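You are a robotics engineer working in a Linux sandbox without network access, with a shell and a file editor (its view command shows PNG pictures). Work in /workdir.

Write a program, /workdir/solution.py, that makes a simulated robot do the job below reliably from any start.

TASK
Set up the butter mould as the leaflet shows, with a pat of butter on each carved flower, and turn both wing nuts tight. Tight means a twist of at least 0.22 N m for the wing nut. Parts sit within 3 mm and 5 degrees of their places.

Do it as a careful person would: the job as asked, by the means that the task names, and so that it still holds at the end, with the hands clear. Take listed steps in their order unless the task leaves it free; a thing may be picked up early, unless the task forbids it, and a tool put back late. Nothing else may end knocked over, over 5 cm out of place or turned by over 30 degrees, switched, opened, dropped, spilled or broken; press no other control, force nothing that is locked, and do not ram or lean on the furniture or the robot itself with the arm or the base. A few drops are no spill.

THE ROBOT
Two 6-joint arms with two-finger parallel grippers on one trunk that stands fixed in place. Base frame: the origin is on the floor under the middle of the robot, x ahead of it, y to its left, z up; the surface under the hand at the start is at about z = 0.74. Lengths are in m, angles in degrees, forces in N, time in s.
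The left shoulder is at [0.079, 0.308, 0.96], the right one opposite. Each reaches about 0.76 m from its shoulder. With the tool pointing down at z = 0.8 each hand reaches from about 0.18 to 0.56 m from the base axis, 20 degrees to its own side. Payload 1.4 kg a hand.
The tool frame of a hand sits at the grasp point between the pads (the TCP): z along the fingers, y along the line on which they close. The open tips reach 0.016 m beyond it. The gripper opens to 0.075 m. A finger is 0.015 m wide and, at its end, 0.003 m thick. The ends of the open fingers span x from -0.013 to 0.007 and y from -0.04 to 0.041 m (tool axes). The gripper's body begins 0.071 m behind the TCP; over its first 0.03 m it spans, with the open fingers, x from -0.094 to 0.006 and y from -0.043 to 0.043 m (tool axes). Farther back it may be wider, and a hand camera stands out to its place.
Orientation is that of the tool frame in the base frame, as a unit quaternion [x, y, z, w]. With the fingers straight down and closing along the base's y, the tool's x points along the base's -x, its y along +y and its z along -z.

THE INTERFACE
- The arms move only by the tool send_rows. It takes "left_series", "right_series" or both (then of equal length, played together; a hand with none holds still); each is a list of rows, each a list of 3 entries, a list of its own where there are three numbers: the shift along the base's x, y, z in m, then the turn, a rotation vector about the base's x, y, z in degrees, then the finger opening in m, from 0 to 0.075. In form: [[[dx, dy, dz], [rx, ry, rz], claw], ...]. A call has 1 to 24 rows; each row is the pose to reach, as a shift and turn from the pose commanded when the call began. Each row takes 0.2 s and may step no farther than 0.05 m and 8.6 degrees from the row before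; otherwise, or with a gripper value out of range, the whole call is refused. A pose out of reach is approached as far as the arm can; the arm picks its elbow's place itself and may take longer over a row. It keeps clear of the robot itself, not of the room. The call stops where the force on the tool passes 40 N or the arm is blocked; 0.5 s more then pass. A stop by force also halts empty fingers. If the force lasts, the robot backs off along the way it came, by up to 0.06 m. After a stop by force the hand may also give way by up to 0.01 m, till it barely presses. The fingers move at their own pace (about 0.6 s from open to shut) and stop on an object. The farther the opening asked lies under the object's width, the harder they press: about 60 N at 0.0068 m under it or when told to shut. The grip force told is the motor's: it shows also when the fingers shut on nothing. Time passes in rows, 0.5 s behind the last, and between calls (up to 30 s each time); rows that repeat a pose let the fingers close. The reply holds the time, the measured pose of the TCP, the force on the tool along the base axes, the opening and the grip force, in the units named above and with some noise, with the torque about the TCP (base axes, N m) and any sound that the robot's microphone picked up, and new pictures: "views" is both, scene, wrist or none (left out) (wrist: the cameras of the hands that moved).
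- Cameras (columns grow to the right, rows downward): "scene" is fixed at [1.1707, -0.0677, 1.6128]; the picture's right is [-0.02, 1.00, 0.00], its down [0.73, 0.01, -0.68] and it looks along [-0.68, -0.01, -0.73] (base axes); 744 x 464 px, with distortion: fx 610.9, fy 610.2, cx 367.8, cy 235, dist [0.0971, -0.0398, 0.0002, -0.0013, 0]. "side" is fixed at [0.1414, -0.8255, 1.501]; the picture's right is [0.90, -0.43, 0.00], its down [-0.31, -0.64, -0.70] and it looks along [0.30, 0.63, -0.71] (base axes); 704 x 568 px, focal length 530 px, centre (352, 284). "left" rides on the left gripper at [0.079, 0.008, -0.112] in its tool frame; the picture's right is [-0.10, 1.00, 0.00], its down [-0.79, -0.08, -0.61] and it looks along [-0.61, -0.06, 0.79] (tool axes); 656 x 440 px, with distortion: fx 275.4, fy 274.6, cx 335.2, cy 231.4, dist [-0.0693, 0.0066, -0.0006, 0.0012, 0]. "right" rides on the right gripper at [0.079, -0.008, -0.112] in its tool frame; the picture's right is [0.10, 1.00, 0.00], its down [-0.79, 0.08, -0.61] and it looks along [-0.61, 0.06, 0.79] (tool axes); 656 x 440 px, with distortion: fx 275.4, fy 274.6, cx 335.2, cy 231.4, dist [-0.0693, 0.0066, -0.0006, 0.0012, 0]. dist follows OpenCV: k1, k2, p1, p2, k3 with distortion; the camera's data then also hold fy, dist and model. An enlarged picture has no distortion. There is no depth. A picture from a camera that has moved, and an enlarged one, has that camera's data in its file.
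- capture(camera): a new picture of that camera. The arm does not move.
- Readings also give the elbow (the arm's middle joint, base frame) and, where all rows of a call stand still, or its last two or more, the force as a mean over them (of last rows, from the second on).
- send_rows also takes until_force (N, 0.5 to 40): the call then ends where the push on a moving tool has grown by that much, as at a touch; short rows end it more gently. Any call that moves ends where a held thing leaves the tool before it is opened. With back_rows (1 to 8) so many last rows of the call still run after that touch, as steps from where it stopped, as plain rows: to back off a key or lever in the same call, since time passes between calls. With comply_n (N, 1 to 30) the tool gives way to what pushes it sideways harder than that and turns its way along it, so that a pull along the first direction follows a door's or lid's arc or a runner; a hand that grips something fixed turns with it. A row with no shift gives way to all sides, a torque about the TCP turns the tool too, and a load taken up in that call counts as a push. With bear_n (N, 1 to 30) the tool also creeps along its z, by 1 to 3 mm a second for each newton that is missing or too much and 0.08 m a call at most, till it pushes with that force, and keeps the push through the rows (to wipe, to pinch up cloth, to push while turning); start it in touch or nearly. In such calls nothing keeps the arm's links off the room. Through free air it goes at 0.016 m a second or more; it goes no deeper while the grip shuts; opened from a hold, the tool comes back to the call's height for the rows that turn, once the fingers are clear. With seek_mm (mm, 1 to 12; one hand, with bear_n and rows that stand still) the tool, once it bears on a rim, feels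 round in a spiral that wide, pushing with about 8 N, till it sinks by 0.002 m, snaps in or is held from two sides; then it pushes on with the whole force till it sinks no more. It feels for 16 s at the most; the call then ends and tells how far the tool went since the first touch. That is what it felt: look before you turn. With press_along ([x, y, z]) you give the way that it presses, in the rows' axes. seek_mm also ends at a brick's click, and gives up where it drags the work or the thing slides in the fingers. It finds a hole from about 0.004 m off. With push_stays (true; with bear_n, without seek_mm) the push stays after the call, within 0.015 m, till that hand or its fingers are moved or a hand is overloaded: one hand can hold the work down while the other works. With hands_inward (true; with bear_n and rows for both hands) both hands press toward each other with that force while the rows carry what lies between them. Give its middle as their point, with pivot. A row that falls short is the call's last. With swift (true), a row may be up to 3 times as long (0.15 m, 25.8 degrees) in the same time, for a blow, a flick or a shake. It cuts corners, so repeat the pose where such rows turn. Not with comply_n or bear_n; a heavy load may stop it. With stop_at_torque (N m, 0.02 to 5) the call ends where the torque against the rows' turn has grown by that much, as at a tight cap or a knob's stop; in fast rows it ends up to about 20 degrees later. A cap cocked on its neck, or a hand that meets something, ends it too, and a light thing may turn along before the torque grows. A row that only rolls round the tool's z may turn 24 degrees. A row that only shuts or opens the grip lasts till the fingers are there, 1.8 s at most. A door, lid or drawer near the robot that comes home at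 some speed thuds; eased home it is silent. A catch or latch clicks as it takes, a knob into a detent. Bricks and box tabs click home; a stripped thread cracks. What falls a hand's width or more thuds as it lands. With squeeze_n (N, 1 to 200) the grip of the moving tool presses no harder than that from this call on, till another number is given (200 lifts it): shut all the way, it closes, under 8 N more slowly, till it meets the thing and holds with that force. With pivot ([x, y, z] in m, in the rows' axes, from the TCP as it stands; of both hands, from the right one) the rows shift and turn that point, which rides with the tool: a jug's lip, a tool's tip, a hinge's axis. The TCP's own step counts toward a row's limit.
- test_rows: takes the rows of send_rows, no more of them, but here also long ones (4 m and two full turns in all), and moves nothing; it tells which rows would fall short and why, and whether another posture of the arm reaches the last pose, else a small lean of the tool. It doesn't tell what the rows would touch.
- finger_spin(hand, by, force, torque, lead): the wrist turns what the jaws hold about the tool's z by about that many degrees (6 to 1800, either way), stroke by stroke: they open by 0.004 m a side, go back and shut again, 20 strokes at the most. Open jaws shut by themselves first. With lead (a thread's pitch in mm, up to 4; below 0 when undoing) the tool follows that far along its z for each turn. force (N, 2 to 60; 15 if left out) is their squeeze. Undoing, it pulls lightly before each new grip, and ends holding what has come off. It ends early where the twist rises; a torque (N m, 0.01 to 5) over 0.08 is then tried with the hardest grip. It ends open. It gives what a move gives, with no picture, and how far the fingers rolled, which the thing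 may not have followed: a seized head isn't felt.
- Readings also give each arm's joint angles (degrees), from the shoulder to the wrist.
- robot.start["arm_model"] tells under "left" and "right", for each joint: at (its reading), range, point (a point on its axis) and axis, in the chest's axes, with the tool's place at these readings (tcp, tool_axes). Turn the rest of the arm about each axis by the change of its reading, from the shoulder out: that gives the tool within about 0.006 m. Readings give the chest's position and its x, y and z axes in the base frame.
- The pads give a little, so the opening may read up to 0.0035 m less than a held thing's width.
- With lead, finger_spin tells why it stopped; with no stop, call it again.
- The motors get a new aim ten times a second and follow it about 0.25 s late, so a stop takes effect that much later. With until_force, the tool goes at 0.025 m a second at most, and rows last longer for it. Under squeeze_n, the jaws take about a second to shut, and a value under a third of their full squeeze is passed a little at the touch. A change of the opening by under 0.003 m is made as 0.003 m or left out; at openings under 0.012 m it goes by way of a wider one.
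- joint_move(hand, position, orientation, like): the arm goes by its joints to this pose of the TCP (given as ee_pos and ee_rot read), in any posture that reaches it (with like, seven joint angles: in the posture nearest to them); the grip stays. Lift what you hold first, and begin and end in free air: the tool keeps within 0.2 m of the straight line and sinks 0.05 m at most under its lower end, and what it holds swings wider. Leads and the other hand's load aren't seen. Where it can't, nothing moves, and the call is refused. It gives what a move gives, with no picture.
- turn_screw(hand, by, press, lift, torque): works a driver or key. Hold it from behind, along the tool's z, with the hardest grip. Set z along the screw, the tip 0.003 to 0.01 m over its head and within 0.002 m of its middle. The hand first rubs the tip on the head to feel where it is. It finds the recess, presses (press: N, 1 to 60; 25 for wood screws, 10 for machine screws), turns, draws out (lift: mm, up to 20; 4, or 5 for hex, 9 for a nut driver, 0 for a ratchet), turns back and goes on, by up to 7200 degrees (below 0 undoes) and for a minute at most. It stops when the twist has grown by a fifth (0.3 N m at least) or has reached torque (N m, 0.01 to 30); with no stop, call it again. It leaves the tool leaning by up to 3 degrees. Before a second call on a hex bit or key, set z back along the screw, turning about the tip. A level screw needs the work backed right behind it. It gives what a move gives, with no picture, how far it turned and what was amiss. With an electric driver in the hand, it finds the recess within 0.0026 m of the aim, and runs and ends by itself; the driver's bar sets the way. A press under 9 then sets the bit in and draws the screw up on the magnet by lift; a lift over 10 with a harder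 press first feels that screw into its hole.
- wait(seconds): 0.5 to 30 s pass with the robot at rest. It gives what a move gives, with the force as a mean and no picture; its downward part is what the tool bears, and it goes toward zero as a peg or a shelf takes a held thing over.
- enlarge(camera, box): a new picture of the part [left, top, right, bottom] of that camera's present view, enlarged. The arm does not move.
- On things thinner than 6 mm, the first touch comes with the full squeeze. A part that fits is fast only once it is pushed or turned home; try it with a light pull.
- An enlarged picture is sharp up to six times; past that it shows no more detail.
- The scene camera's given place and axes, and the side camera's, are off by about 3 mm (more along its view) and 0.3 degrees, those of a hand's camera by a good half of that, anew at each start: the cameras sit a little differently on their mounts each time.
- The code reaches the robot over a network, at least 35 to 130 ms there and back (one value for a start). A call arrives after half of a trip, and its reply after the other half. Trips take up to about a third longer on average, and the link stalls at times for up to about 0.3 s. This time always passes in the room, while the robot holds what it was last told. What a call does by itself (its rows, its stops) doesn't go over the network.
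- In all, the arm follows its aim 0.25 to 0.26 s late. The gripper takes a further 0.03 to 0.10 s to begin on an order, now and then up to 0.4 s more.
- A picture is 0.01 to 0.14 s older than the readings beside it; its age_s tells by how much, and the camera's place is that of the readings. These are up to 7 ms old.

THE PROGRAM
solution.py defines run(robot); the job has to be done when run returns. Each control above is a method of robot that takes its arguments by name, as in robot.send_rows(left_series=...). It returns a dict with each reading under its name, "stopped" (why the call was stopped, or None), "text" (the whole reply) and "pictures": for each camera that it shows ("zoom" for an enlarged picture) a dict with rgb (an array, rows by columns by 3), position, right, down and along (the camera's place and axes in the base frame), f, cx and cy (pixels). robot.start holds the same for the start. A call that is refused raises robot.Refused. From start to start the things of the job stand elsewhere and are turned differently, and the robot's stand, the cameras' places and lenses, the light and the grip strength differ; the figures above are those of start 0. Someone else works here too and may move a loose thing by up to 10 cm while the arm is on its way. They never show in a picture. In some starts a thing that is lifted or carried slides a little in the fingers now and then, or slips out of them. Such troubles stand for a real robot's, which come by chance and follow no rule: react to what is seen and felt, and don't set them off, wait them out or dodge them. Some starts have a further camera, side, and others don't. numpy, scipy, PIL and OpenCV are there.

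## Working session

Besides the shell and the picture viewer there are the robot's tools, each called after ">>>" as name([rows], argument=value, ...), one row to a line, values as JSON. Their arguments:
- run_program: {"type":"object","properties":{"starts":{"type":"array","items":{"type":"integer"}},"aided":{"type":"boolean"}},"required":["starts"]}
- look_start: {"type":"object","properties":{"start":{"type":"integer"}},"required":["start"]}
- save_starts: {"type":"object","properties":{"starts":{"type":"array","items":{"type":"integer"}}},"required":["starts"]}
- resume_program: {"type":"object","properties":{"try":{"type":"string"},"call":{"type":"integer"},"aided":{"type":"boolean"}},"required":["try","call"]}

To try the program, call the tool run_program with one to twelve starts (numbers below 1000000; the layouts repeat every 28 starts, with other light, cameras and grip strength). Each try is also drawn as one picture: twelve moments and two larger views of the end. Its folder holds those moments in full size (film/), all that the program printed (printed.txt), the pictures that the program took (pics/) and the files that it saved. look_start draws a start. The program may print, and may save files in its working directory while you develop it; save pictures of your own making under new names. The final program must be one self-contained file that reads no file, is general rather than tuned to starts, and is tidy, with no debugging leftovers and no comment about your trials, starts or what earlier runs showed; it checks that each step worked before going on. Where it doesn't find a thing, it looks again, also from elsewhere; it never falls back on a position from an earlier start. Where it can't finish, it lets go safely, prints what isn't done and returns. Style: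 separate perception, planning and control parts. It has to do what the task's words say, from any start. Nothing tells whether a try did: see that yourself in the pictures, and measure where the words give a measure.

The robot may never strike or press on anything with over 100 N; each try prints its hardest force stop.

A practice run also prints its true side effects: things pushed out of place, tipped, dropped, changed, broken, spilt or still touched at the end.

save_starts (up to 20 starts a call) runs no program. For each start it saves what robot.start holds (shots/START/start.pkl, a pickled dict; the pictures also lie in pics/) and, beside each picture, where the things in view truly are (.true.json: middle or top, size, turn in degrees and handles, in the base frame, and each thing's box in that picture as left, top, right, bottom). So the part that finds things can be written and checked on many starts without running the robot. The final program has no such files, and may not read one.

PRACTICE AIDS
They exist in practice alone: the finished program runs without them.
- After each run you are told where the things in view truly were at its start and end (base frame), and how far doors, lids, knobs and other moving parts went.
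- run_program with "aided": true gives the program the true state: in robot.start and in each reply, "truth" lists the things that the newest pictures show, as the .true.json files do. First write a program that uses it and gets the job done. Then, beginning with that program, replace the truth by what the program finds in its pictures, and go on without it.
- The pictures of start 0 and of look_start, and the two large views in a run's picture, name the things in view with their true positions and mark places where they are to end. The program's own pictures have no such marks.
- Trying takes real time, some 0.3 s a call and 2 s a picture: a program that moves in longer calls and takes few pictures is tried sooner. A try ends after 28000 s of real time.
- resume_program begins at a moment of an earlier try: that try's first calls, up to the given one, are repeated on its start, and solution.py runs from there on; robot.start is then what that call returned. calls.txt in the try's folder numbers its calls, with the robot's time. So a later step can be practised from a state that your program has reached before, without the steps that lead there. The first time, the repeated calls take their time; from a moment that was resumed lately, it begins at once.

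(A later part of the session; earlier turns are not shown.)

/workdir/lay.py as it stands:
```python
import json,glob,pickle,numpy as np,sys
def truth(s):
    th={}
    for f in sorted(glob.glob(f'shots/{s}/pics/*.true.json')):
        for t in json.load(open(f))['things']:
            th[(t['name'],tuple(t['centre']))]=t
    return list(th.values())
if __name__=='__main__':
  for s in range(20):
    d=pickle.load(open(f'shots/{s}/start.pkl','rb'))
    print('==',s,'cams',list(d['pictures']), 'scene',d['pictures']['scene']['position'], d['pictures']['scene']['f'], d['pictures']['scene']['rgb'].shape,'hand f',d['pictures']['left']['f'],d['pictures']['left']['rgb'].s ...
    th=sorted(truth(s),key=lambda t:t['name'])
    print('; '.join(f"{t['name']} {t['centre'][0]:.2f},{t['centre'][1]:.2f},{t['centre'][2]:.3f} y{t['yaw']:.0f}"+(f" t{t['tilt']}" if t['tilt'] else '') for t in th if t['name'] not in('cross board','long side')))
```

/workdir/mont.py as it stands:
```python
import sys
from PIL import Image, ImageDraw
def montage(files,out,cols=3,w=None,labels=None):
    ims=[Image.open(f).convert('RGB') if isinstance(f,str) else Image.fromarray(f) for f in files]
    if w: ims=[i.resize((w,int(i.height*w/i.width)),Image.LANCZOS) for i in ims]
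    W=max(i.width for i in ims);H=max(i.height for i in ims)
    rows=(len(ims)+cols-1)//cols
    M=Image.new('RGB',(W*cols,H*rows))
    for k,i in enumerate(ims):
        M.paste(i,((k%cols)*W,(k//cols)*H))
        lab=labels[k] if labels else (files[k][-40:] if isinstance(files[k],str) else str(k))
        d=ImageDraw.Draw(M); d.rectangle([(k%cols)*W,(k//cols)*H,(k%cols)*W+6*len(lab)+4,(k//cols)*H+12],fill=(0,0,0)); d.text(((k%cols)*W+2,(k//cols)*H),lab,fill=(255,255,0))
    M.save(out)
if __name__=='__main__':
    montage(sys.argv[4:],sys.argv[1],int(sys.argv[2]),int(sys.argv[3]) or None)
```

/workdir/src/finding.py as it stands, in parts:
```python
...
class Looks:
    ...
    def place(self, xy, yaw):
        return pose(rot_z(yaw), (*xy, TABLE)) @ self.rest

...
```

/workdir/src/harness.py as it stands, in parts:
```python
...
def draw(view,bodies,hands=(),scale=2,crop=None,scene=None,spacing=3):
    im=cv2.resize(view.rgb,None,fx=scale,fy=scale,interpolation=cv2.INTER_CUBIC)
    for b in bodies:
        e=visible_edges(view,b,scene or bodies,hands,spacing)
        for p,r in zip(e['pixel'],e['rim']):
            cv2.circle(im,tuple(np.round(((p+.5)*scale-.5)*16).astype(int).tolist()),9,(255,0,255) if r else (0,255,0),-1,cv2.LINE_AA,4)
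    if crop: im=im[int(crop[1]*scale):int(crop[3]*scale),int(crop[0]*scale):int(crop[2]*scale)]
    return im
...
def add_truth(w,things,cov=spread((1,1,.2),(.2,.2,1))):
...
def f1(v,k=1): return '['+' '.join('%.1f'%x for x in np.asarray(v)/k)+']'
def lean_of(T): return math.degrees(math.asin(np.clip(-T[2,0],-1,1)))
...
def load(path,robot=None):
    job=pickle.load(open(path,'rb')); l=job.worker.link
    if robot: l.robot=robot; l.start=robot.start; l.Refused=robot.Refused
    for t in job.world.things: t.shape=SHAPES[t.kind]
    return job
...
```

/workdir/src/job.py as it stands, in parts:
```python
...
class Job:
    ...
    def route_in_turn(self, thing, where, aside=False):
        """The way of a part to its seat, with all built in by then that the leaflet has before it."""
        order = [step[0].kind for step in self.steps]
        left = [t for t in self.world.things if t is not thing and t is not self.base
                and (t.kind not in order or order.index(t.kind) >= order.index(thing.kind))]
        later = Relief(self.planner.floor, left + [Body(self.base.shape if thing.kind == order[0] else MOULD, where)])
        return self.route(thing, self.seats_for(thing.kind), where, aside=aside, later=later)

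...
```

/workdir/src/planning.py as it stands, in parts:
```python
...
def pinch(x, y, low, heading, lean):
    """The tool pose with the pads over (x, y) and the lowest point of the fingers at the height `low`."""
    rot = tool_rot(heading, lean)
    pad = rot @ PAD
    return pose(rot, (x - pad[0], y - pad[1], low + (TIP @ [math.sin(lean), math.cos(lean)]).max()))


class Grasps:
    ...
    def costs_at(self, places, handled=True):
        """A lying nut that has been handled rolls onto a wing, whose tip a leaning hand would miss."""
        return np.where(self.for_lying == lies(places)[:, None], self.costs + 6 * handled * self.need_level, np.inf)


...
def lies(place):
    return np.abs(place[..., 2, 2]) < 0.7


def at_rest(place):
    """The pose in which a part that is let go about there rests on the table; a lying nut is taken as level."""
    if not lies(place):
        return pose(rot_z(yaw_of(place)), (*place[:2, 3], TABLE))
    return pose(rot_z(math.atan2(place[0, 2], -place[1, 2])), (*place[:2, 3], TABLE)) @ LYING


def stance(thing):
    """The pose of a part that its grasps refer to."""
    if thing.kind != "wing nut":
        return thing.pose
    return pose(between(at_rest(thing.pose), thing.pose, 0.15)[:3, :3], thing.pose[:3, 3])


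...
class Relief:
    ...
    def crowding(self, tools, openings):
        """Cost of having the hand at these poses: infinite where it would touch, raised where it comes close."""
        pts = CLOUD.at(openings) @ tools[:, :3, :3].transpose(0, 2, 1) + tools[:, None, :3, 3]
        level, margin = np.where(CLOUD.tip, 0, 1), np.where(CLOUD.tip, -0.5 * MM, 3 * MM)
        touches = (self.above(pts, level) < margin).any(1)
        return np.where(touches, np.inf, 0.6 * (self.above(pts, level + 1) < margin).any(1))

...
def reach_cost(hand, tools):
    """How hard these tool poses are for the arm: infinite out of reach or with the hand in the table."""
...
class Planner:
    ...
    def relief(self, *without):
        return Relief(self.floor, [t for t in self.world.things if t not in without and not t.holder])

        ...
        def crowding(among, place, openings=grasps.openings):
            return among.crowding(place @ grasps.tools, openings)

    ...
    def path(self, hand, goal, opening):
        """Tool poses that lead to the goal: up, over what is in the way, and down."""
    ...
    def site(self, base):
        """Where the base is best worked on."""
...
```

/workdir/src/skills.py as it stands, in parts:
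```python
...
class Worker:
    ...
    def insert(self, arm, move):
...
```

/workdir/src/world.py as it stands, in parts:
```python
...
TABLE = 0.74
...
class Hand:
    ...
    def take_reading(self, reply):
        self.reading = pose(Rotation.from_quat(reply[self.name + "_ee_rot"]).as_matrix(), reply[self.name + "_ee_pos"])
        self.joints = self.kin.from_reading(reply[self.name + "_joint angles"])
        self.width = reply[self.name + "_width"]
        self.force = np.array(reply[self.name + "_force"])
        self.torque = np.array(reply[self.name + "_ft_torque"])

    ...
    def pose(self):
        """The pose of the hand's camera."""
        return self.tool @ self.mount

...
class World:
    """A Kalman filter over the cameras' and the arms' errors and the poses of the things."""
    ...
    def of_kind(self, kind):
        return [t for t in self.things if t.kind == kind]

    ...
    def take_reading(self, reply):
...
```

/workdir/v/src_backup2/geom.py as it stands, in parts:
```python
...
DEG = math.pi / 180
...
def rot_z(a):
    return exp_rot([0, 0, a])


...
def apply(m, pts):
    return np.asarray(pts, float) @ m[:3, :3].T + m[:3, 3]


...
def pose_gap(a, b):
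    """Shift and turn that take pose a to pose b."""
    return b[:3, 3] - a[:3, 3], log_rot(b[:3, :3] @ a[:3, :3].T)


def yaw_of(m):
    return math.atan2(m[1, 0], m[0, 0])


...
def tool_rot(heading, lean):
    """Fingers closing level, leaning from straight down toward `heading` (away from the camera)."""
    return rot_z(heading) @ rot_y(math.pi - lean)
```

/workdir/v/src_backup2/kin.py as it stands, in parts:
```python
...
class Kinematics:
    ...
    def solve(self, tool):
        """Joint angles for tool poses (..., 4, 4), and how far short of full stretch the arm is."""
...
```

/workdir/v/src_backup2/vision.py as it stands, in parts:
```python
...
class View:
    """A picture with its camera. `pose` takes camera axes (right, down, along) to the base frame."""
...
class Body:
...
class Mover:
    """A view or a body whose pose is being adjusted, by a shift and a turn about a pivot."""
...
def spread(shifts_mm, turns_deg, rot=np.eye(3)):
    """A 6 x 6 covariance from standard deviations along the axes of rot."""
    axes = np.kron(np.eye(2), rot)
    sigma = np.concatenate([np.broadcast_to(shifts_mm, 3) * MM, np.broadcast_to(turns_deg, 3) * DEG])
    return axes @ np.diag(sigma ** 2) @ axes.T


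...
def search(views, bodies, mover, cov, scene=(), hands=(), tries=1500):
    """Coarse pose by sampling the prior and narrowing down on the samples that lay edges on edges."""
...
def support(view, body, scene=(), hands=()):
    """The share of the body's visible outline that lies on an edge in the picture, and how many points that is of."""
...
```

View /tmp/a.png

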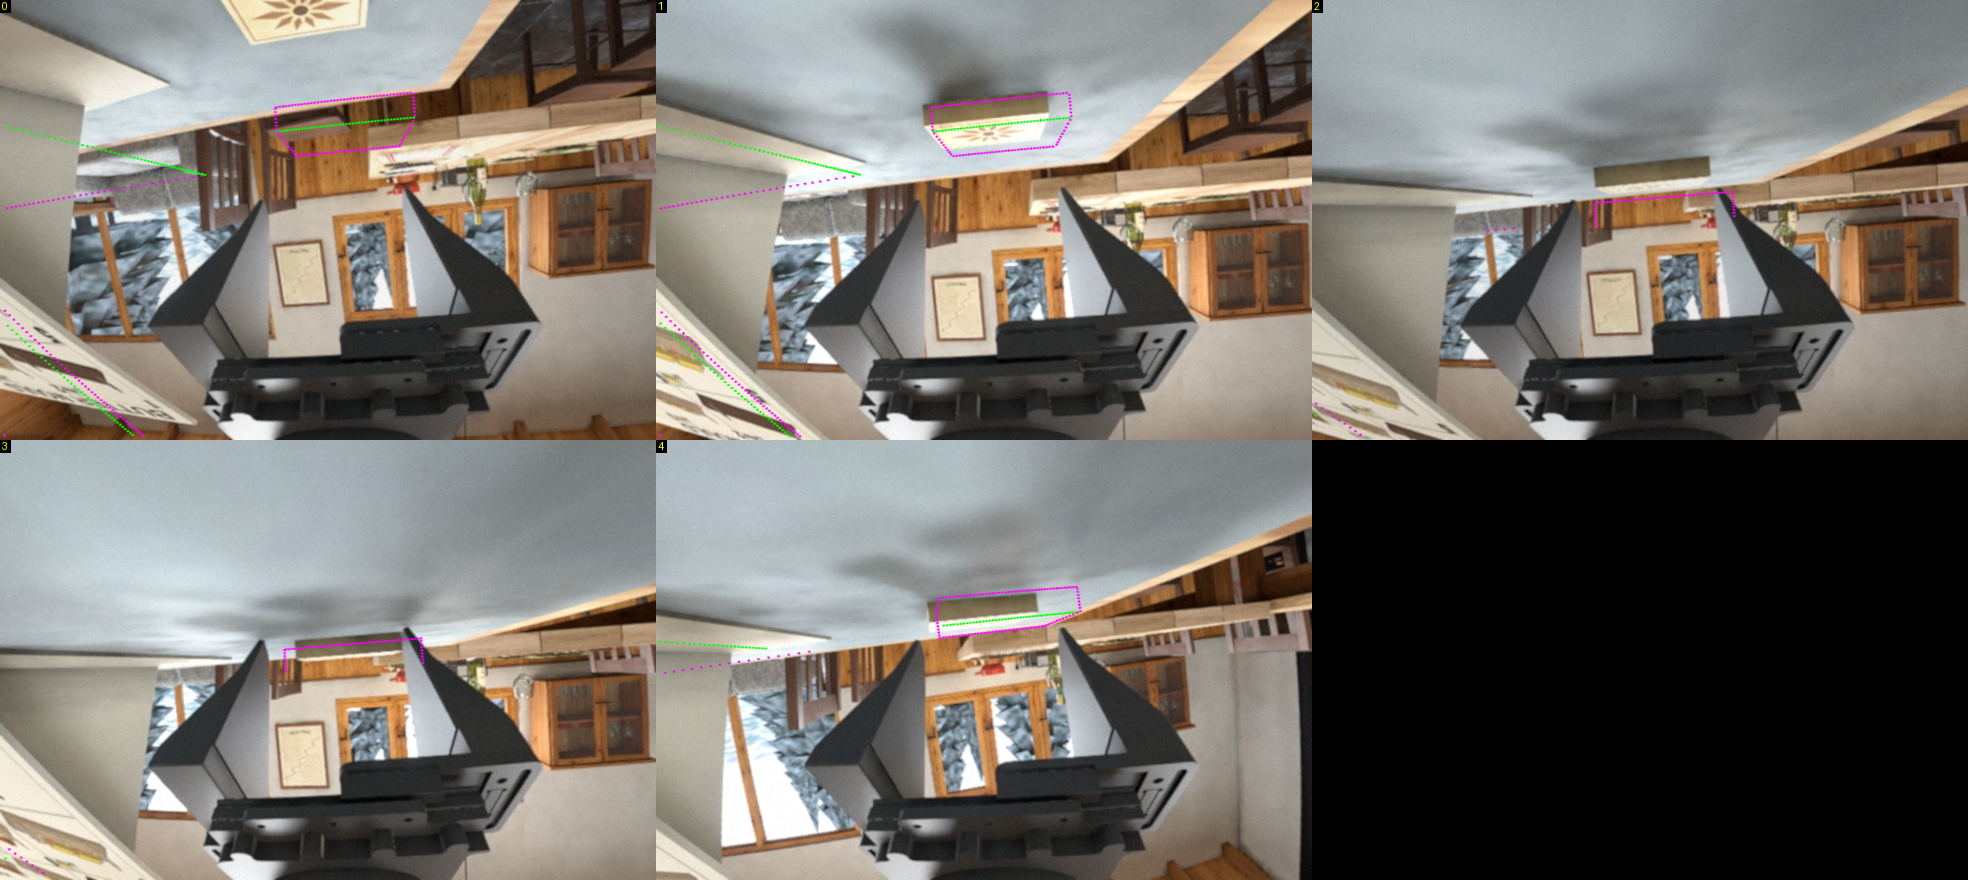

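```bash
cd /workdir; cat dev_solution.py; cat > solution.py <<'E'
import sys; sys.path.insert(0,'/workdir/src')
from harness import *
def run(robot):
    job=load('/workdir/runs/042_start18/ck/121.pkl',robot); w=job.world; h=w.hands['left']
    out=[]
    def snap(tag,r=None):
        r=r or robot.capture(camera='left')
        out.append((tag,r)); print(tag,r.get('clock'),r.get('left_ee_pos'),r.get('left_joint angles'),[p.get('age_s') for p in r['pictures'].values()])
    for i in range(4): snap('a%d'%i)
    snap('sc',robot.capture(camera='scene'))
    snap('w',robot.wait(seconds=3))
    for i in range(3): snap('b%d'%i)
    for k in range(4):
        snap('m%d'%k,robot.send_rows(left_series=[[[-0.003,0,0],[0,0,0],0.075]]*6,views='wrist'))
        for i in range(2): snap('m%d_%d'%(k,i))
    pickle.dump(out,open('out.pkl','wb'))
E
```

```text
import sys; sys.path.insert(0,'/workdir/src')
from harness import *
def run(robot): dev_run(robot)
```

>>> resume_program(try="042_start18", call=123, aided=true)

```text
start 18: the program ran to its end; ended at 369 s after 21 calls; force stops 0; side effects: none; picture: runs/043_start18/film.png
truly, at the start (base frame, m): mould base middle [0.512, 0.038, 0.8], turned -89.0 degrees; long side middle [0.414, 0.437, 0.776], turned 31.0 degrees; long side middle [0.44, 0.394, 0.776], turned 31.0 degrees; cross board middle [0.466, 0.351, 0.773], turned 31.0 degrees; cross board middle [0.492, 0.309, 0.773], turned 31.0 degrees; cross board middle [0.518, 0.266, 0.773], turned 31.0 degrees; carved plate middle [0.764, 0.393, 0.746], turned -94.0 degrees; butter pat middle [0.461, -0.181, 0.762], turned -6.0 degrees; pressing block middle [0.389, 0.146, 0.756], turned -139.0 degrees; carved plate middle [0.469, -0.377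, 0.746], turned 41.0 degrees; butter pat middle [0.453, -0.266, 0.762], turned -6.0 degrees; pressing block middle [0.687, -0.345, 0.756], turned 83.0 degrees; press bar middle [0.351, -0.214, 0.747], turned 95.0 degrees; wing nut middle [0.372, -0.014, 0.749], turned -106.0 degrees; wing nut middle [0.685, -0.212, 0.749], turned 127.0 degrees; butter slate middle [0.457, -0.224, 0.744], turned -96.0 degrees
truly, at the end (base frame, m): mould base middle [0.365, 0.092, 0.8], turned -90.0 degrees; long side middle [0.414, 0.437, 0.776], turned 31.0 degrees; long side middle [0.44, 0.394, 0.776], turned 31.0 degrees; cross board middle [0.466, 0.351, 0.773], turned 31.0 degrees; cross board middle [0.492, 0.309, 0.773], turned 31.0 degrees; cross board middle [0.518, 0.266, 0.773], turned 31.0 degrees; carved plate middle [0.764, 0.393, 0.746], turned -94.0 degrees; butter pat middle [0.461, -0.181, 0.762], turned -6.0 degrees; pressing block middle [0.359, -0.459, 0.756], turned -160.0 degrees; carved plate middle [0.469, -0.377, 0.746], turned 41.0 degrees; butter pat middle [0.453, -0.266, 0.762], turned -6.0 degrees; pressing block middle [0.687, -0.345, 0.756], turned 83.0 degrees; press bar middle [0.351, -0.214, 0.747], turned 95.0 degrees; wing nut middle [0.312, 0.445, 0.751], turned 39.0 degrees; wing nut middle [0.524, -0.432, 0.749], turned 170.0 degrees; board stand middle [0.466, 0.351, 0.75], turned -59.0 degrees
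a0 None None None [0.041]
a1 None None None [0.018]
a2 None None None [0.048]
a3 None None None [0.034]
sc None None None [0.036]
w 360.8 [0.7385, 0.3924, 0.7872] [-10.4, 87.3, 0.0, 15.3, 29.2, 76.9, -8.1] []
b0 None None None [0.035]
b1 None None None [0.041]
b2 None None None [0.041]
m0 363.0 [0.7435, 0.3935, 0.8099] [-10.4, 79.7, 0.0, 27.3, 21.9, 76.9, -8.2] [0.038]
m0_0 None None None [0.048]
m0_1 None None None [0.025]
m1 365.0 [0.7406, 0.3935, 0.8139] [-10.5, 76.5, 0.0, 33.3, 18.7, 76.9, -8.2] [0.035]
m1_0 None None None [0.045]
m1_1 None None None [0.022]
m2 367.1 [0.7357, 0.3927, 0.8109] [-10.5, 74.7, 0.0, 37.1, 17.3, 76.9, -8.2] [0.019]
m2_0 None None None [0.049]
m2_1 None None None [0.039]
m3 369.1 [0.7324, 0.3926, 0.8081] [-10.5, 73.5, 0.0, 40.0, 15.7, 76.9, -8.2] [0.036]
m3_0 None None None [0.022]
m3_1 None None None [0.022]
```

```bash
cd /workdir; python - <<'E'
import sys; sys.path.insert(0,'/workdir/src')
from harness import *
from mont import montage
out=pickle.load(open('runs/043_start18/out.pkl','rb'))
ims=[];labs=[]
for tag,r in out:
    for k,p in r['pictures'].items():
        if k=='left' and not tag.endswith('_1'):
            ims.append(p['rgb'][:260,100:556]); labs.append('%s %.3f %s'%(tag,p['age_s'],f1(p['position'],MM)))
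montage(ims,'/tmp/a.png',4,labels=labs)
E
```

```text
(no output)
```

View /tmp/a.png

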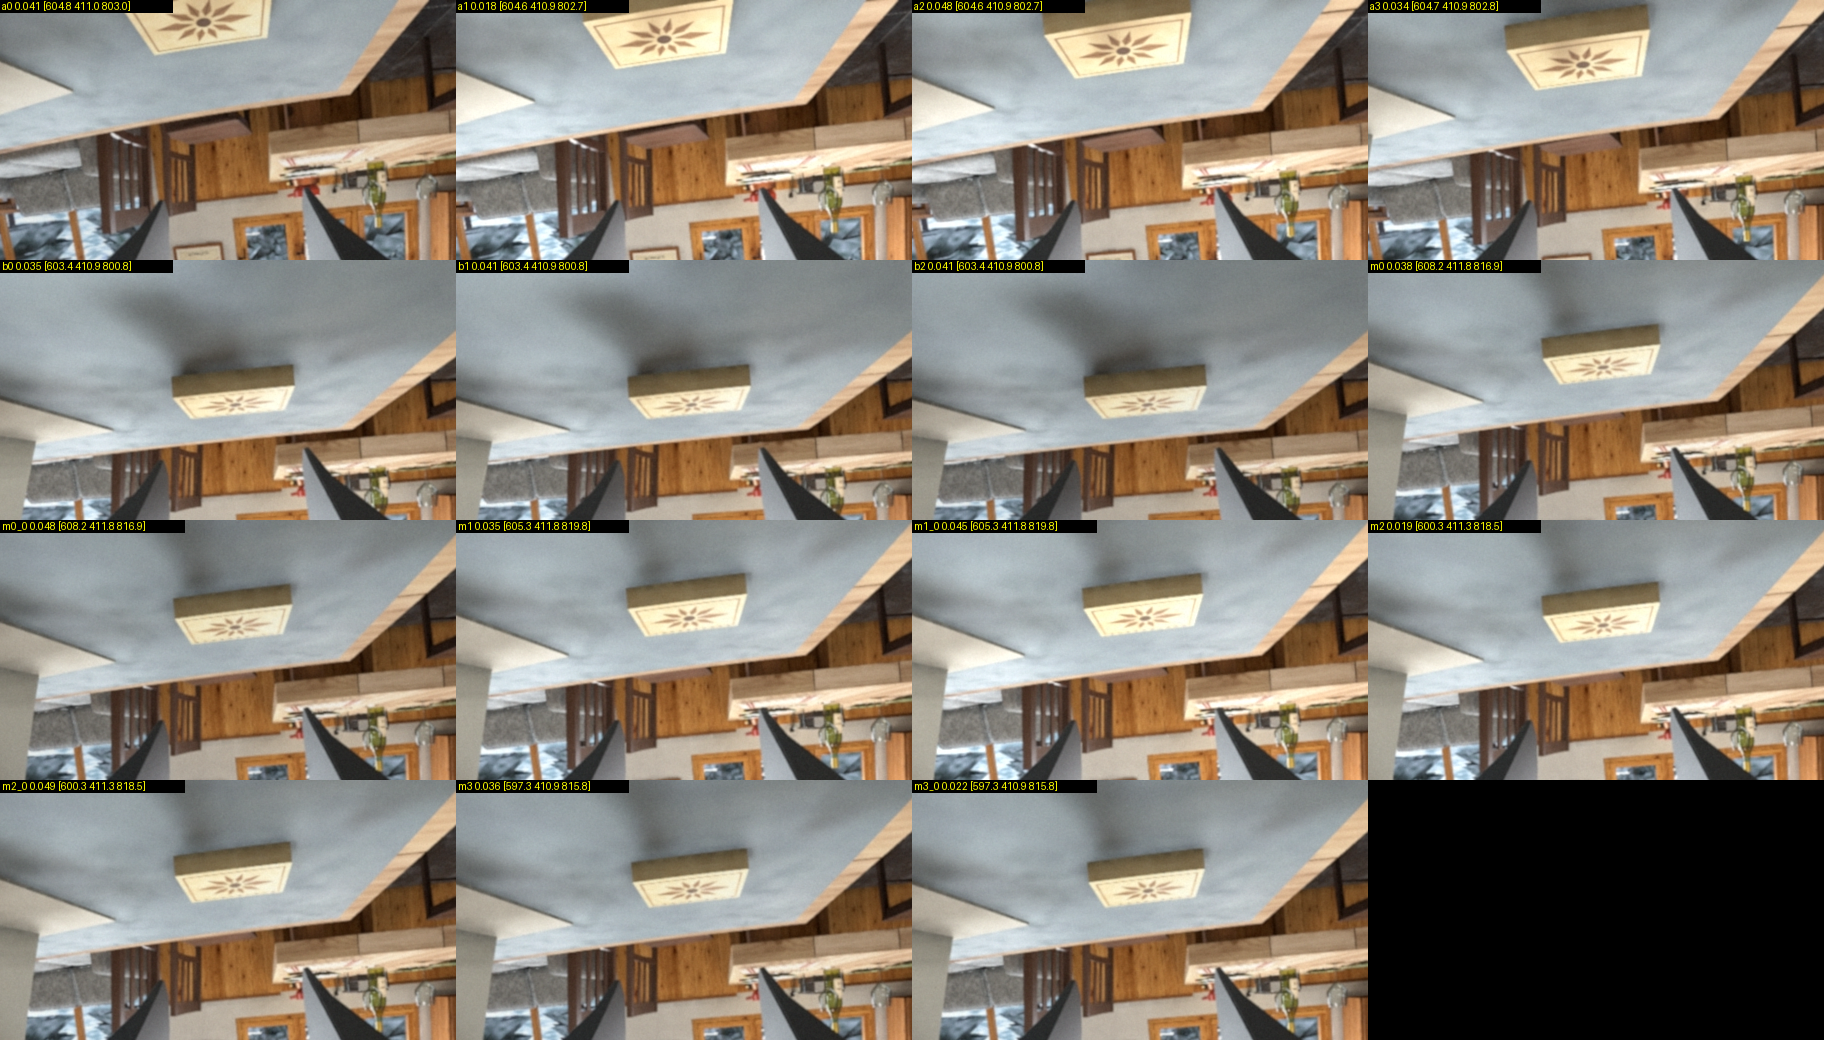

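```bash
cd /workdir; python - <<'E'
import sys; sys.path.insert(0,'/workdir/src')
from harness import *
from mont import montage
out=pickle.load(open('runs/043_start18/out.pkl','rb'))
job=load('runs/042_start18/ck/121.pkl'); w=job.world; h=w.hands['left']
ims=[]; last=None
for tag,r in out:
    if 'left_ee_pos' in r: h.take_reading(r)
    if tag in('b0','m0','m1','m2','m3'):
        v=View(r['pictures']['left']); given=v.pose.copy(); v.pose=h.pose; p0=h.pose
        b=[Body(SHAPES['carved plate'],pose(rot_z(-94*DEG),(.764,.393,.74)))]
        m=Mover(v,v.pose[:3,3]); cov=spread(14,1.5)
        search([v],b,m,cov,b,[],tries=4000); fit([v],b,[m],spread(30,3),b,[],blurs=(2,1.3,.8),spacing=2)
        tool=v.pose@inv(h.mount); d,a=pose_gap(h.reading,tool)
        print(tag,support(v,b[0],b,[]),'true tool',f1(tool[:3,3],MM),'%.1f'%lean_of(tool),'minus reading',f1(d,MM),f1(a,DEG),'q',f1(h.joints,DEG),'qtrue',f1(h.kin.solve(tool)[0],DEG),'spare %.1f'%(h.kin.solve(tool)[1]/MM))
        ims.append(draw(v,b,[],scale=2,crop=(220,20,460,220)))
montage(ims,'/tmp/a.png',3)
E
```

```text
b0 (1.0, 109.4) true tool [731.4 392.4 799.3] 52.5 minus reading [-7.1 -0.0 12.1] [2.1 -3.3 0.7] q [10.4 87.3 1.5 42.9 -13.1 8.1] qtrue [10.0 72.5 30.8 25.0 -11.3 8.6] spare 18.5
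m0 (1.0, 103.5) true tool [722.9 390.5 822.7] 55.7 minus reading [-20.6 -3.0 12.8] [2.1 -3.6 0.8] q [10.4 79.7 13.5 35.6 -13.1 8.2] qtrue [10.0 64.6 43.4 17.1 -11.3 8.6] spare 36.5
m1 (1.0, 103.5) true tool [724.9 390.9 827.2] 56.2 minus reading [-15.7 -2.6 13.3] [2.0 -3.6 0.7] q [10.5 76.5 19.5 32.4 -13.1 8.2] qtrue [10.0 64.5 42.8 17.3 -11.4 8.7] spare 35.5
m2 (1.0000000000000002, 100.8) true tool [722.9 390.6 824.4] 55.4 minus reading [-12.8 -2.1 13.5] [2.1 -3.5 0.7] q [10.5 74.7 23.3 31.0 -13.1 8.2] qtrue [10.1 64.7 42.6 18.1 -11.5 8.7] spare 35.2
m3 (1.0000000000000002, 99.8) true tool [721.3 390.4 821.5] 55.4 minus reading [-11.1 -2.2 13.4] [2.0 -3.6 0.7] q [10.5 73.5 26.2 29.4 -13.1 8.2] qtrue [10.0 64.5 43.6 17.3 -11.3 8.6] spare 37.0
```

View /tmp/a.png

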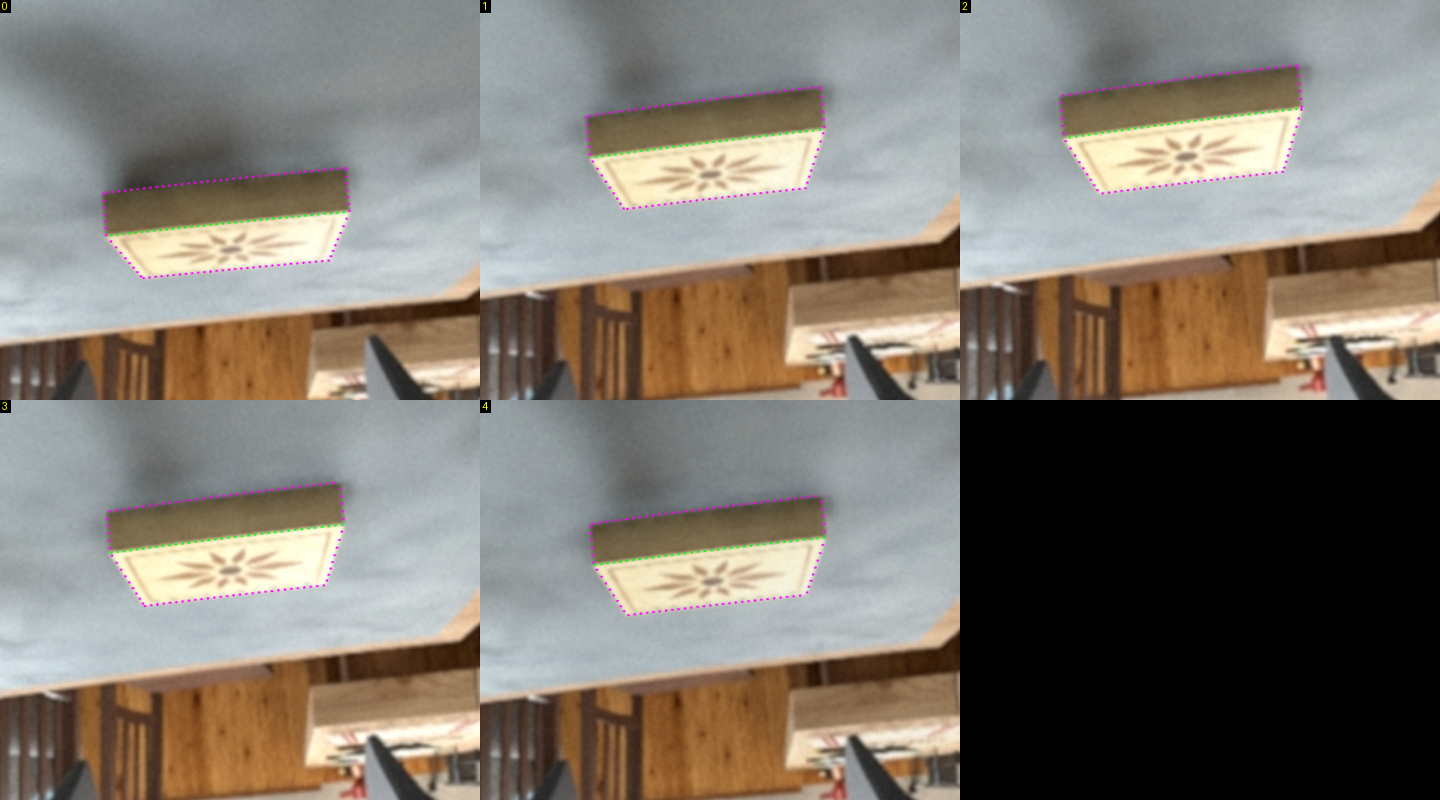

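```bash
cd /workdir; cat t_plan.py | head -60; ls shots/0 shots/0/pics | head -30
```

```text
import sys; sys.path.insert(0,'/workdir/src')
from harness import *
from lay import truth
class Fake:
    def __init__(s,w,P): s.world,s.planner,s.base=w,P,w.of_kind('base')[0]
    def note(s,*a): pass
    def call_on(s,h): pass
    def settle_in(s,*a): return False
    def pick(s,a,m): pass
    def deliver(s,m):
        t=m.thing
        if not m.goal: print('~%s%s%s%s(%d,%.1f)'%(t.kind[:2],m.hand.name[0],'_' if lies(m.place) else '','!'*int(m.rough),lean_of(stance(t)@m.tool),reach_cost(m.hand,stance(t)@m.tool)),end=' '); t.pose=at_rest(m.place); t.handled=True; return
        seat,local=m.goal; t.pose=s.base.pose@local; t.base=s.base; seat.thing=t; seat.done=True
        print('%s%s%d:%.1f'%(t.kind[:2],m.hand.name[0].upper(),lean_of(m.place@m.tool),m.cost),end=' ') if m.cost>.6 else print('.',end='')
    def move_base(s,site):
        t0=time.time(); cb=s.planner.carry_base(s.base,site); print('BASE',f1(site[:2,3],MM),round(yaw_of(site)/DEG),cb and (round(float(cb[2]),3),'gap %.0f'%(1000*min(s.planner.apart({h:between(*e,p) for h,e in cb[0].items()}) for p in(0,.25,.5,.75,1))),'%.0fs'%(time.time()-t0)),end=' '); s.base.pose=cb[1] if cb else site
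for a in sys.argv[1:]:
    if a[0]=='w': w,fl=pickle.load(open(f'v/{a}.pkl','rb')); [setattr(t,'lost',False) for t in w.things]
    else: s=int(a); st=pickle.load(open(f'shots/{s}/start.pkl','rb')); w=World(st); fl=add_truth(w,truth(s))
    t0=time.time(); P=Planner(w); P.floor=fl
    job=Job(Fake(w,P)); print(a,end=' ')
    try:
        for k in range(40):
            if not job.advance(): break
        else: print('LOOP',end=' ')
    except Stuck as e: print('FAIL',e,end=' ')
    print('%.0fs'%(time.time()-t0),flush=True)
shots/0:
pics
start.pkl

shots/0/pics:
000_left.json
000_left.png
000_left.true.json
000_right.json
000_right.png
000_right.true.json
000_scene.json
000_scene.png
000_scene.true.json
000_side.json
000_side.png
000_side.true.json
```

```bash
cd /workdir; cat > t_far.py <<'E'
import sys; sys.path.insert(0,'/workdir/src')
from harness import *
from lay import truth
for s in map(int,sys.argv[1:]):
    st=pickle.load(open(f'shots/{s}/start.pkl','rb')); w=World(st); fl=add_truth(w,truth(s)); P=Planner(w); P.floor=fl
    out=[]
    for t in w.things:
        if t.kind in GRASPS:
            g=GRASPS[t.kind]; tools=stance(t)@g.tools; ok=np.isfinite(g.costs_at(stance(t)[None],False)[0]+P.relief(t,w.of_kind('base')[0]).crowding(tools,g.openings))
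            best=max((np.where(ok&np.isfinite(reach_cost(h,tools)),h.kin.solve(tools)[1],-1).max()) for h in w.hands.values())
            if best<.075: out.append('%s%s %.0f'%(t.kind[:7],f1(t.pose[:2,3],MM),best/MM))
    print(s,*out)
E
python t_far.py $(seq 0 19)
```

```text
0 carved [692.0 129.0] 42
1 carved [692.0 458.0] 63
2
3
4 wing nu[172.1 489.6] -1000
5
6
7
8
9
10 carved [711.0 -362.0] 47
11 carved [764.0 214.0] 16
12
13 carved [676.0 315.0] 15 pressin[666.0 -337.0] 69
14
15 carved [726.0 360.0] 22
16 pressin[757.0 -416.0] -1000
17 carved [746.0 -190.0] 4
18 carved [764.0 393.0] 13 wing nu[675.8 -218.9] 38
19
```

```bash
cd /workdir; sed -n '/^FINGER_BACK/,/^def make_mould/p' src/shapes.py | head -60; python - <<'E'
import sys; sys.path.insert(0,'/workdir/src')
from harness import *
st=pickle.load(open('shots/18/start.pkl','rb')); w=World(st); h=w.hands['left']; k=h.kin
print(k.foot*1000)
def reach(rot,local,height,spare):
    best=None
    for r in np.arange(.5,.85,.001):
        T=pose(rot,k.foot*[1,1,0]+[r,0,TABLE+height]-rot@local)
        q,s=k.solve(T)
        if s<spare: break
        best=(r,q,T)
    return best
g=pinch(0,0,.002,0,54*DEG); print('pinch54 pad',[round(reach(g[:3,:3],PAD,apply(g,PAD)[2],s)[0]*1000) for s in(0,.035)])
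for roll in (0,45,60,75,90,105):
  for op in (0,.02,.04,.06,.075):
    row=[]
    for lean in range(45,90,5):
        rot=tool_rot(0,lean*DEG)@rot_z(roll*DEG); c=CLOUD.at(op); z=c@rot[2]
        tip=c[:,2]>.012; i=np.flatnonzero(tip)[z[tip].argmin()]
        low=z.min()-z[i]+.012
        fing=(z[(c[:,2]>-.01)].min()-z[i])
        if low>.004: r=reach(rot,c[i],.012,.035); row.append('%d:%d(%.0f,%.0f)'%(lean,r[0]*1000,low*1000,fing*1000))
    print(roll,op,*row[-4:])
E
```

```text
FINGER_BACK = np.array([(2.5, 16), (-5.7, 15), (-8.5, 12), (-12.1, 8), (-16.6, 3), (-20.8, -3), (-26.5, -12), (-34.1, -24),
                        (-56, -40), (-80, -45), (-94, -50), (-94, -70)])
FINGER_FRONT = np.array([(6.0, 3.0, 12), (6.2, 3.9, 6), (6.4, 5.1, -2), (6.6, 6.2, -10), (6.8, 8.7, -18), (7.0, 12, -26),
                         (7.2, 15, -34), (7.2, 26, -52), (7.2, 26, -70)])


def make_finger(way):
    s = Shape("finger", (0, 0, 0))
    back = [(x, 0, z) for x, z in FINGER_BACK]
    front = [(x, way * y, z) for x, y, z in FINGER_FRONT]
    for a, b in zip(back[:7], back[1:]):
        s.line(a, b, (0, -way, 0), (-0.7, 0, 0.7))
    for a, b in zip(front[:6], front[1:]):
        s.line(a, b, (1, 0, 0), (0, way, 0))
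    s.line((5, 0, 16), (5, way * 2, 16), (1, 0, 0), (0, 0, 1), weight=3)
    s.solid([(5, 0, 16), (5, way * 2, 16), (6.6, 0, -12), (-26, way * 6, -12), *back[1:7], *front[:4]])
    s.solid([(6.6, 0, -12), (7.2, 0, -70), (-26, way * 6, -12), (-70, way * 26, -60), (-70, 0, -60), back[6], *front[3:]])
    return s.done()


def make_palm():
    s = Shape("palm", (0, 0, 0))
    s.block((-94, 7), (-55, 55), (-105, -55))
    s.block((-76, -12), (-32, 32), (-190, -105))
    return s.done()


SHAPES = {shape.name: shape for shape in (
    make_base(), make_box("carved plate", 33, 23, 12, 0).done(), make_board("long side", 98, 56, (-78, 0, 78), 5.45, 28, True),
    make_board("cross board", 50, 50, (-29, 29), 5.5, 23, False), make_butter(), make_block(), make_bar(), make_nut(),
    make_rack(), make_box("slate", 90, 50, 8, 0.5).done(), make_leaflet())}
FINGERS = (make_finger(-1), make_finger(1))
PALM, MOULD, FULL_RACK = make_palm(), make_mould(), make_full_rack()
BEAM = make_box("the robot's beam", 164, 436, 68, 0).done()
[ 60. 300. 960.]
pinch54 pad [711, 676]
0 0 45:646(12,0) 50:665(12,0) 55:682(12,0)
0 0.02 45:646(12,0) 50:665(12,0) 55:681(12,0)
0 0.04 45:646(12,0) 50:664(12,0) 55:681(12,0)
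0 0.06 45:646(12,0) 50:664(12,0) 55:681(12,0)
0 0.075 45:645(12,0) 50:663(12,0) 55:680(12,0)
45 0 45:654(12,0) 50:672(12,0) 55:687(12,0) 60:701(12,0)
45 0.02 50:668(12,0) 55:684(12,0) 60:698(12,0) 65:710(6,0)
45 0.04 50:664(12,0) 55:680(12,0) 60:695(12,0) 65:708(12,0)
45 0.06 55:677(12,0) 60:692(12,0) 65:706(12,0) 70:717(5,0)
45 0.075 55:674(12,0) 60:690(12,0) 65:704(12,0) 70:716(10,0)
60 0 50:677(12,0) 55:692(12,0) 60:704(12,0) 65:714(6,0)
60 0.02 55:688(12,0) 60:701(12,0) 65:712(12,0) 70:720(7,0)
60 0.04 60:698(12,0) 65:710(12,0) 70:719(12,0) 75:726(5,0)
60 0.06 60:694(12,0) 65:707(12,0) 70:718(12,0) 75:726(10,0)
60 0.075 60:692(12,0) 65:705(12,0) 70:717(12,0) 75:725(10,0)
75 0 45:668(12,0) 50:684(12,0) 55:697(12,0) 60:708(10,0)
75 0.02 50:678(12,0) 55:693(12,0) 60:705(12,0) 65:715(11,0)
75 0.04 60:701(12,0) 65:712(12,0) 70:720(12,0) 75:726(6,0)
75 0.06 60:697(12,0) 65:709(12,0) 70:719(12,0) 75:725(8,0)
75 0.075 60:694(12,0) 65:707(12,0) 70:717(12,0) 75:725(8,0)
90 0 45:677(12,0) 50:691(12,0) 55:703(12,0) 60:713(8,0)
90 0.02 50:685(12,0) 55:698(12,0) 60:709(12,0) 65:717(10,0)
90 0.04 60:705(12,0) 65:715(12,0) 70:721(12,0) 75:725(5,0)
90 0.06 60:701(12,0) 65:712(12,0) 70:720(12,0) 75:725(7,0)
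90 0.075 60:698(12,0) 65:710(12,0) 70:719(12,0) 75:725(7,0)
105 0 45:685(12,0) 50:698(8,0)
105 0.02 45:678(12,0) 50:692(12,0) 55:704(7,0)
105 0.04 45:671(12,0) 50:686(12,0) 55:699(12,0) 60:710(7,0)
105 0.06 45:664(12,0) 50:680(12,0) 55:694(12,0) 60:706(8,0)
105 0.075 45:659(12,0) 50:676(12,0) 55:691(12,0) 60:703(8,0)
```

```bash
cd /workdir; cat > t_loop.py <<'E'
import sys; sys.path.insert(0,'/workdir/src')
from harness import *
job=load(sys.argv[1]); P=job.planner; w=job.world
nuts=w.of_kind('wing nut'); print([(f1(t.pose[:3,3],MM),round(yaw_of(at_rest(t.pose))/DEG),bool(lies(t.pose))) for t in nuts], job.site is not None and f1(job.site[:3,3],MM))
t=min(nuts,key=lambda t:t.pose[1,3]); g=GRASPS['wing nut']
def show(place):
    tools=place@g.tools; c=g.costs_at(place[None],True)[0]; cr=P.relief(t).crowding(tools,g.openings)
    for h in P.hands:
        r=reach_cost(h,tools); print(h.name,' '.join('%d:%d/%.1f/%.1f/%.1f'%(i,lean_of(tools[i]),c[i],r[i],cr[i]) for i in range(len(c)) if np.isfinite(c[i]+r[i])))
show(stance(t))
m=job.route_in_turn(t,job.site); print(m.cost,f1(m.place[:3,3],MM),round(yaw_of(m.place)/DEG),m.rough); show(at_rest(m.place))
t.pose=at_rest(m.place); m=job.route_in_turn(t,job.site); print(m.cost,f1(m.place[:3,3],MM),round(yaw_of(m.place)/DEG),m.rough,lean_of(stance(t)@m.tool),lean_of(m.place@m.tool))
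E
python t_loop.py runs/042_start18/ck/054.pkl;python t_loop.py runs/042_start18/ck/045.pkl
```

```text
[('[321.5 440.3 740.8]', 39, False), ('[523.2 -457.1 749.8]', -168, True)] [365.0 90.0 740.0]
left 
right 28:-2/1.0/2.3/0.0 29:17/1.0/0.0/0.0 30:32/1.0/0.0/0.0 31:44/1.0/0.0/inf
8.225099470232244 [520.0 -460.0 749.0] 180 True
left 
right 0:-29/0.4/0.0/0.6 1:-19/0.0/0.0/0.0 2:-9/0.0/0.0/0.6 3:0/0.0/0.2/inf 4:15/0.0/0.9/inf 9:-19/0.0/2.9/inf 10:-9/0.0/0.6/inf 11:0/0.0/0.0/inf 12:15/0.0/0.0/0.6 13:29/6.0/0.0/0.0 14:40/6.0/0.0/0.0 15:48/6.0/0.0/0.6 28:0/1.0/1.3/0.0 29:20/1.0/0.0/0.0 30:35/1.0/0.0/0.0 31:47/1.0/0.0/inf
3.496882524107215 [520.0 -460.0 743.9] 60 False -19.999999999999996 44.00000000000001
[('[322.1 440.7 740.7]', 39, False), ('[319.9 -561.0 748.7]', 119, True)] [365.0 90.0 740.0]
left 
right 28:-2/1.0/0.0/inf 29:17/1.0/0.0/0.0 30:32/1.0/0.0/0.0 31:44/1.0/0.4/0.0
8.645288241118044 [520.0 -460.0 749.0] 180 True
left 
right 0:-29/0.4/0.0/0.6 1:-19/0.0/0.0/0.0 2:-9/0.0/0.0/0.6 3:0/0.0/0.2/inf 4:15/0.0/0.9/inf 9:-19/0.0/2.9/inf 10:-9/0.0/0.6/inf 11:0/0.0/0.0/inf 12:15/0.0/0.0/0.6 13:29/6.0/0.0/0.0 14:40/6.0/0.0/0.0 15:48/6.0/0.0/0.6 28:0/1.0/1.3/0.0 29:20/1.0/0.0/0.0 30:35/1.0/0.0/0.0 31:47/1.0/0.0/inf
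3.487966311186403 [520.0 -460.0 743.9] 60 False -19.999999999999996 44.00000000000001
```

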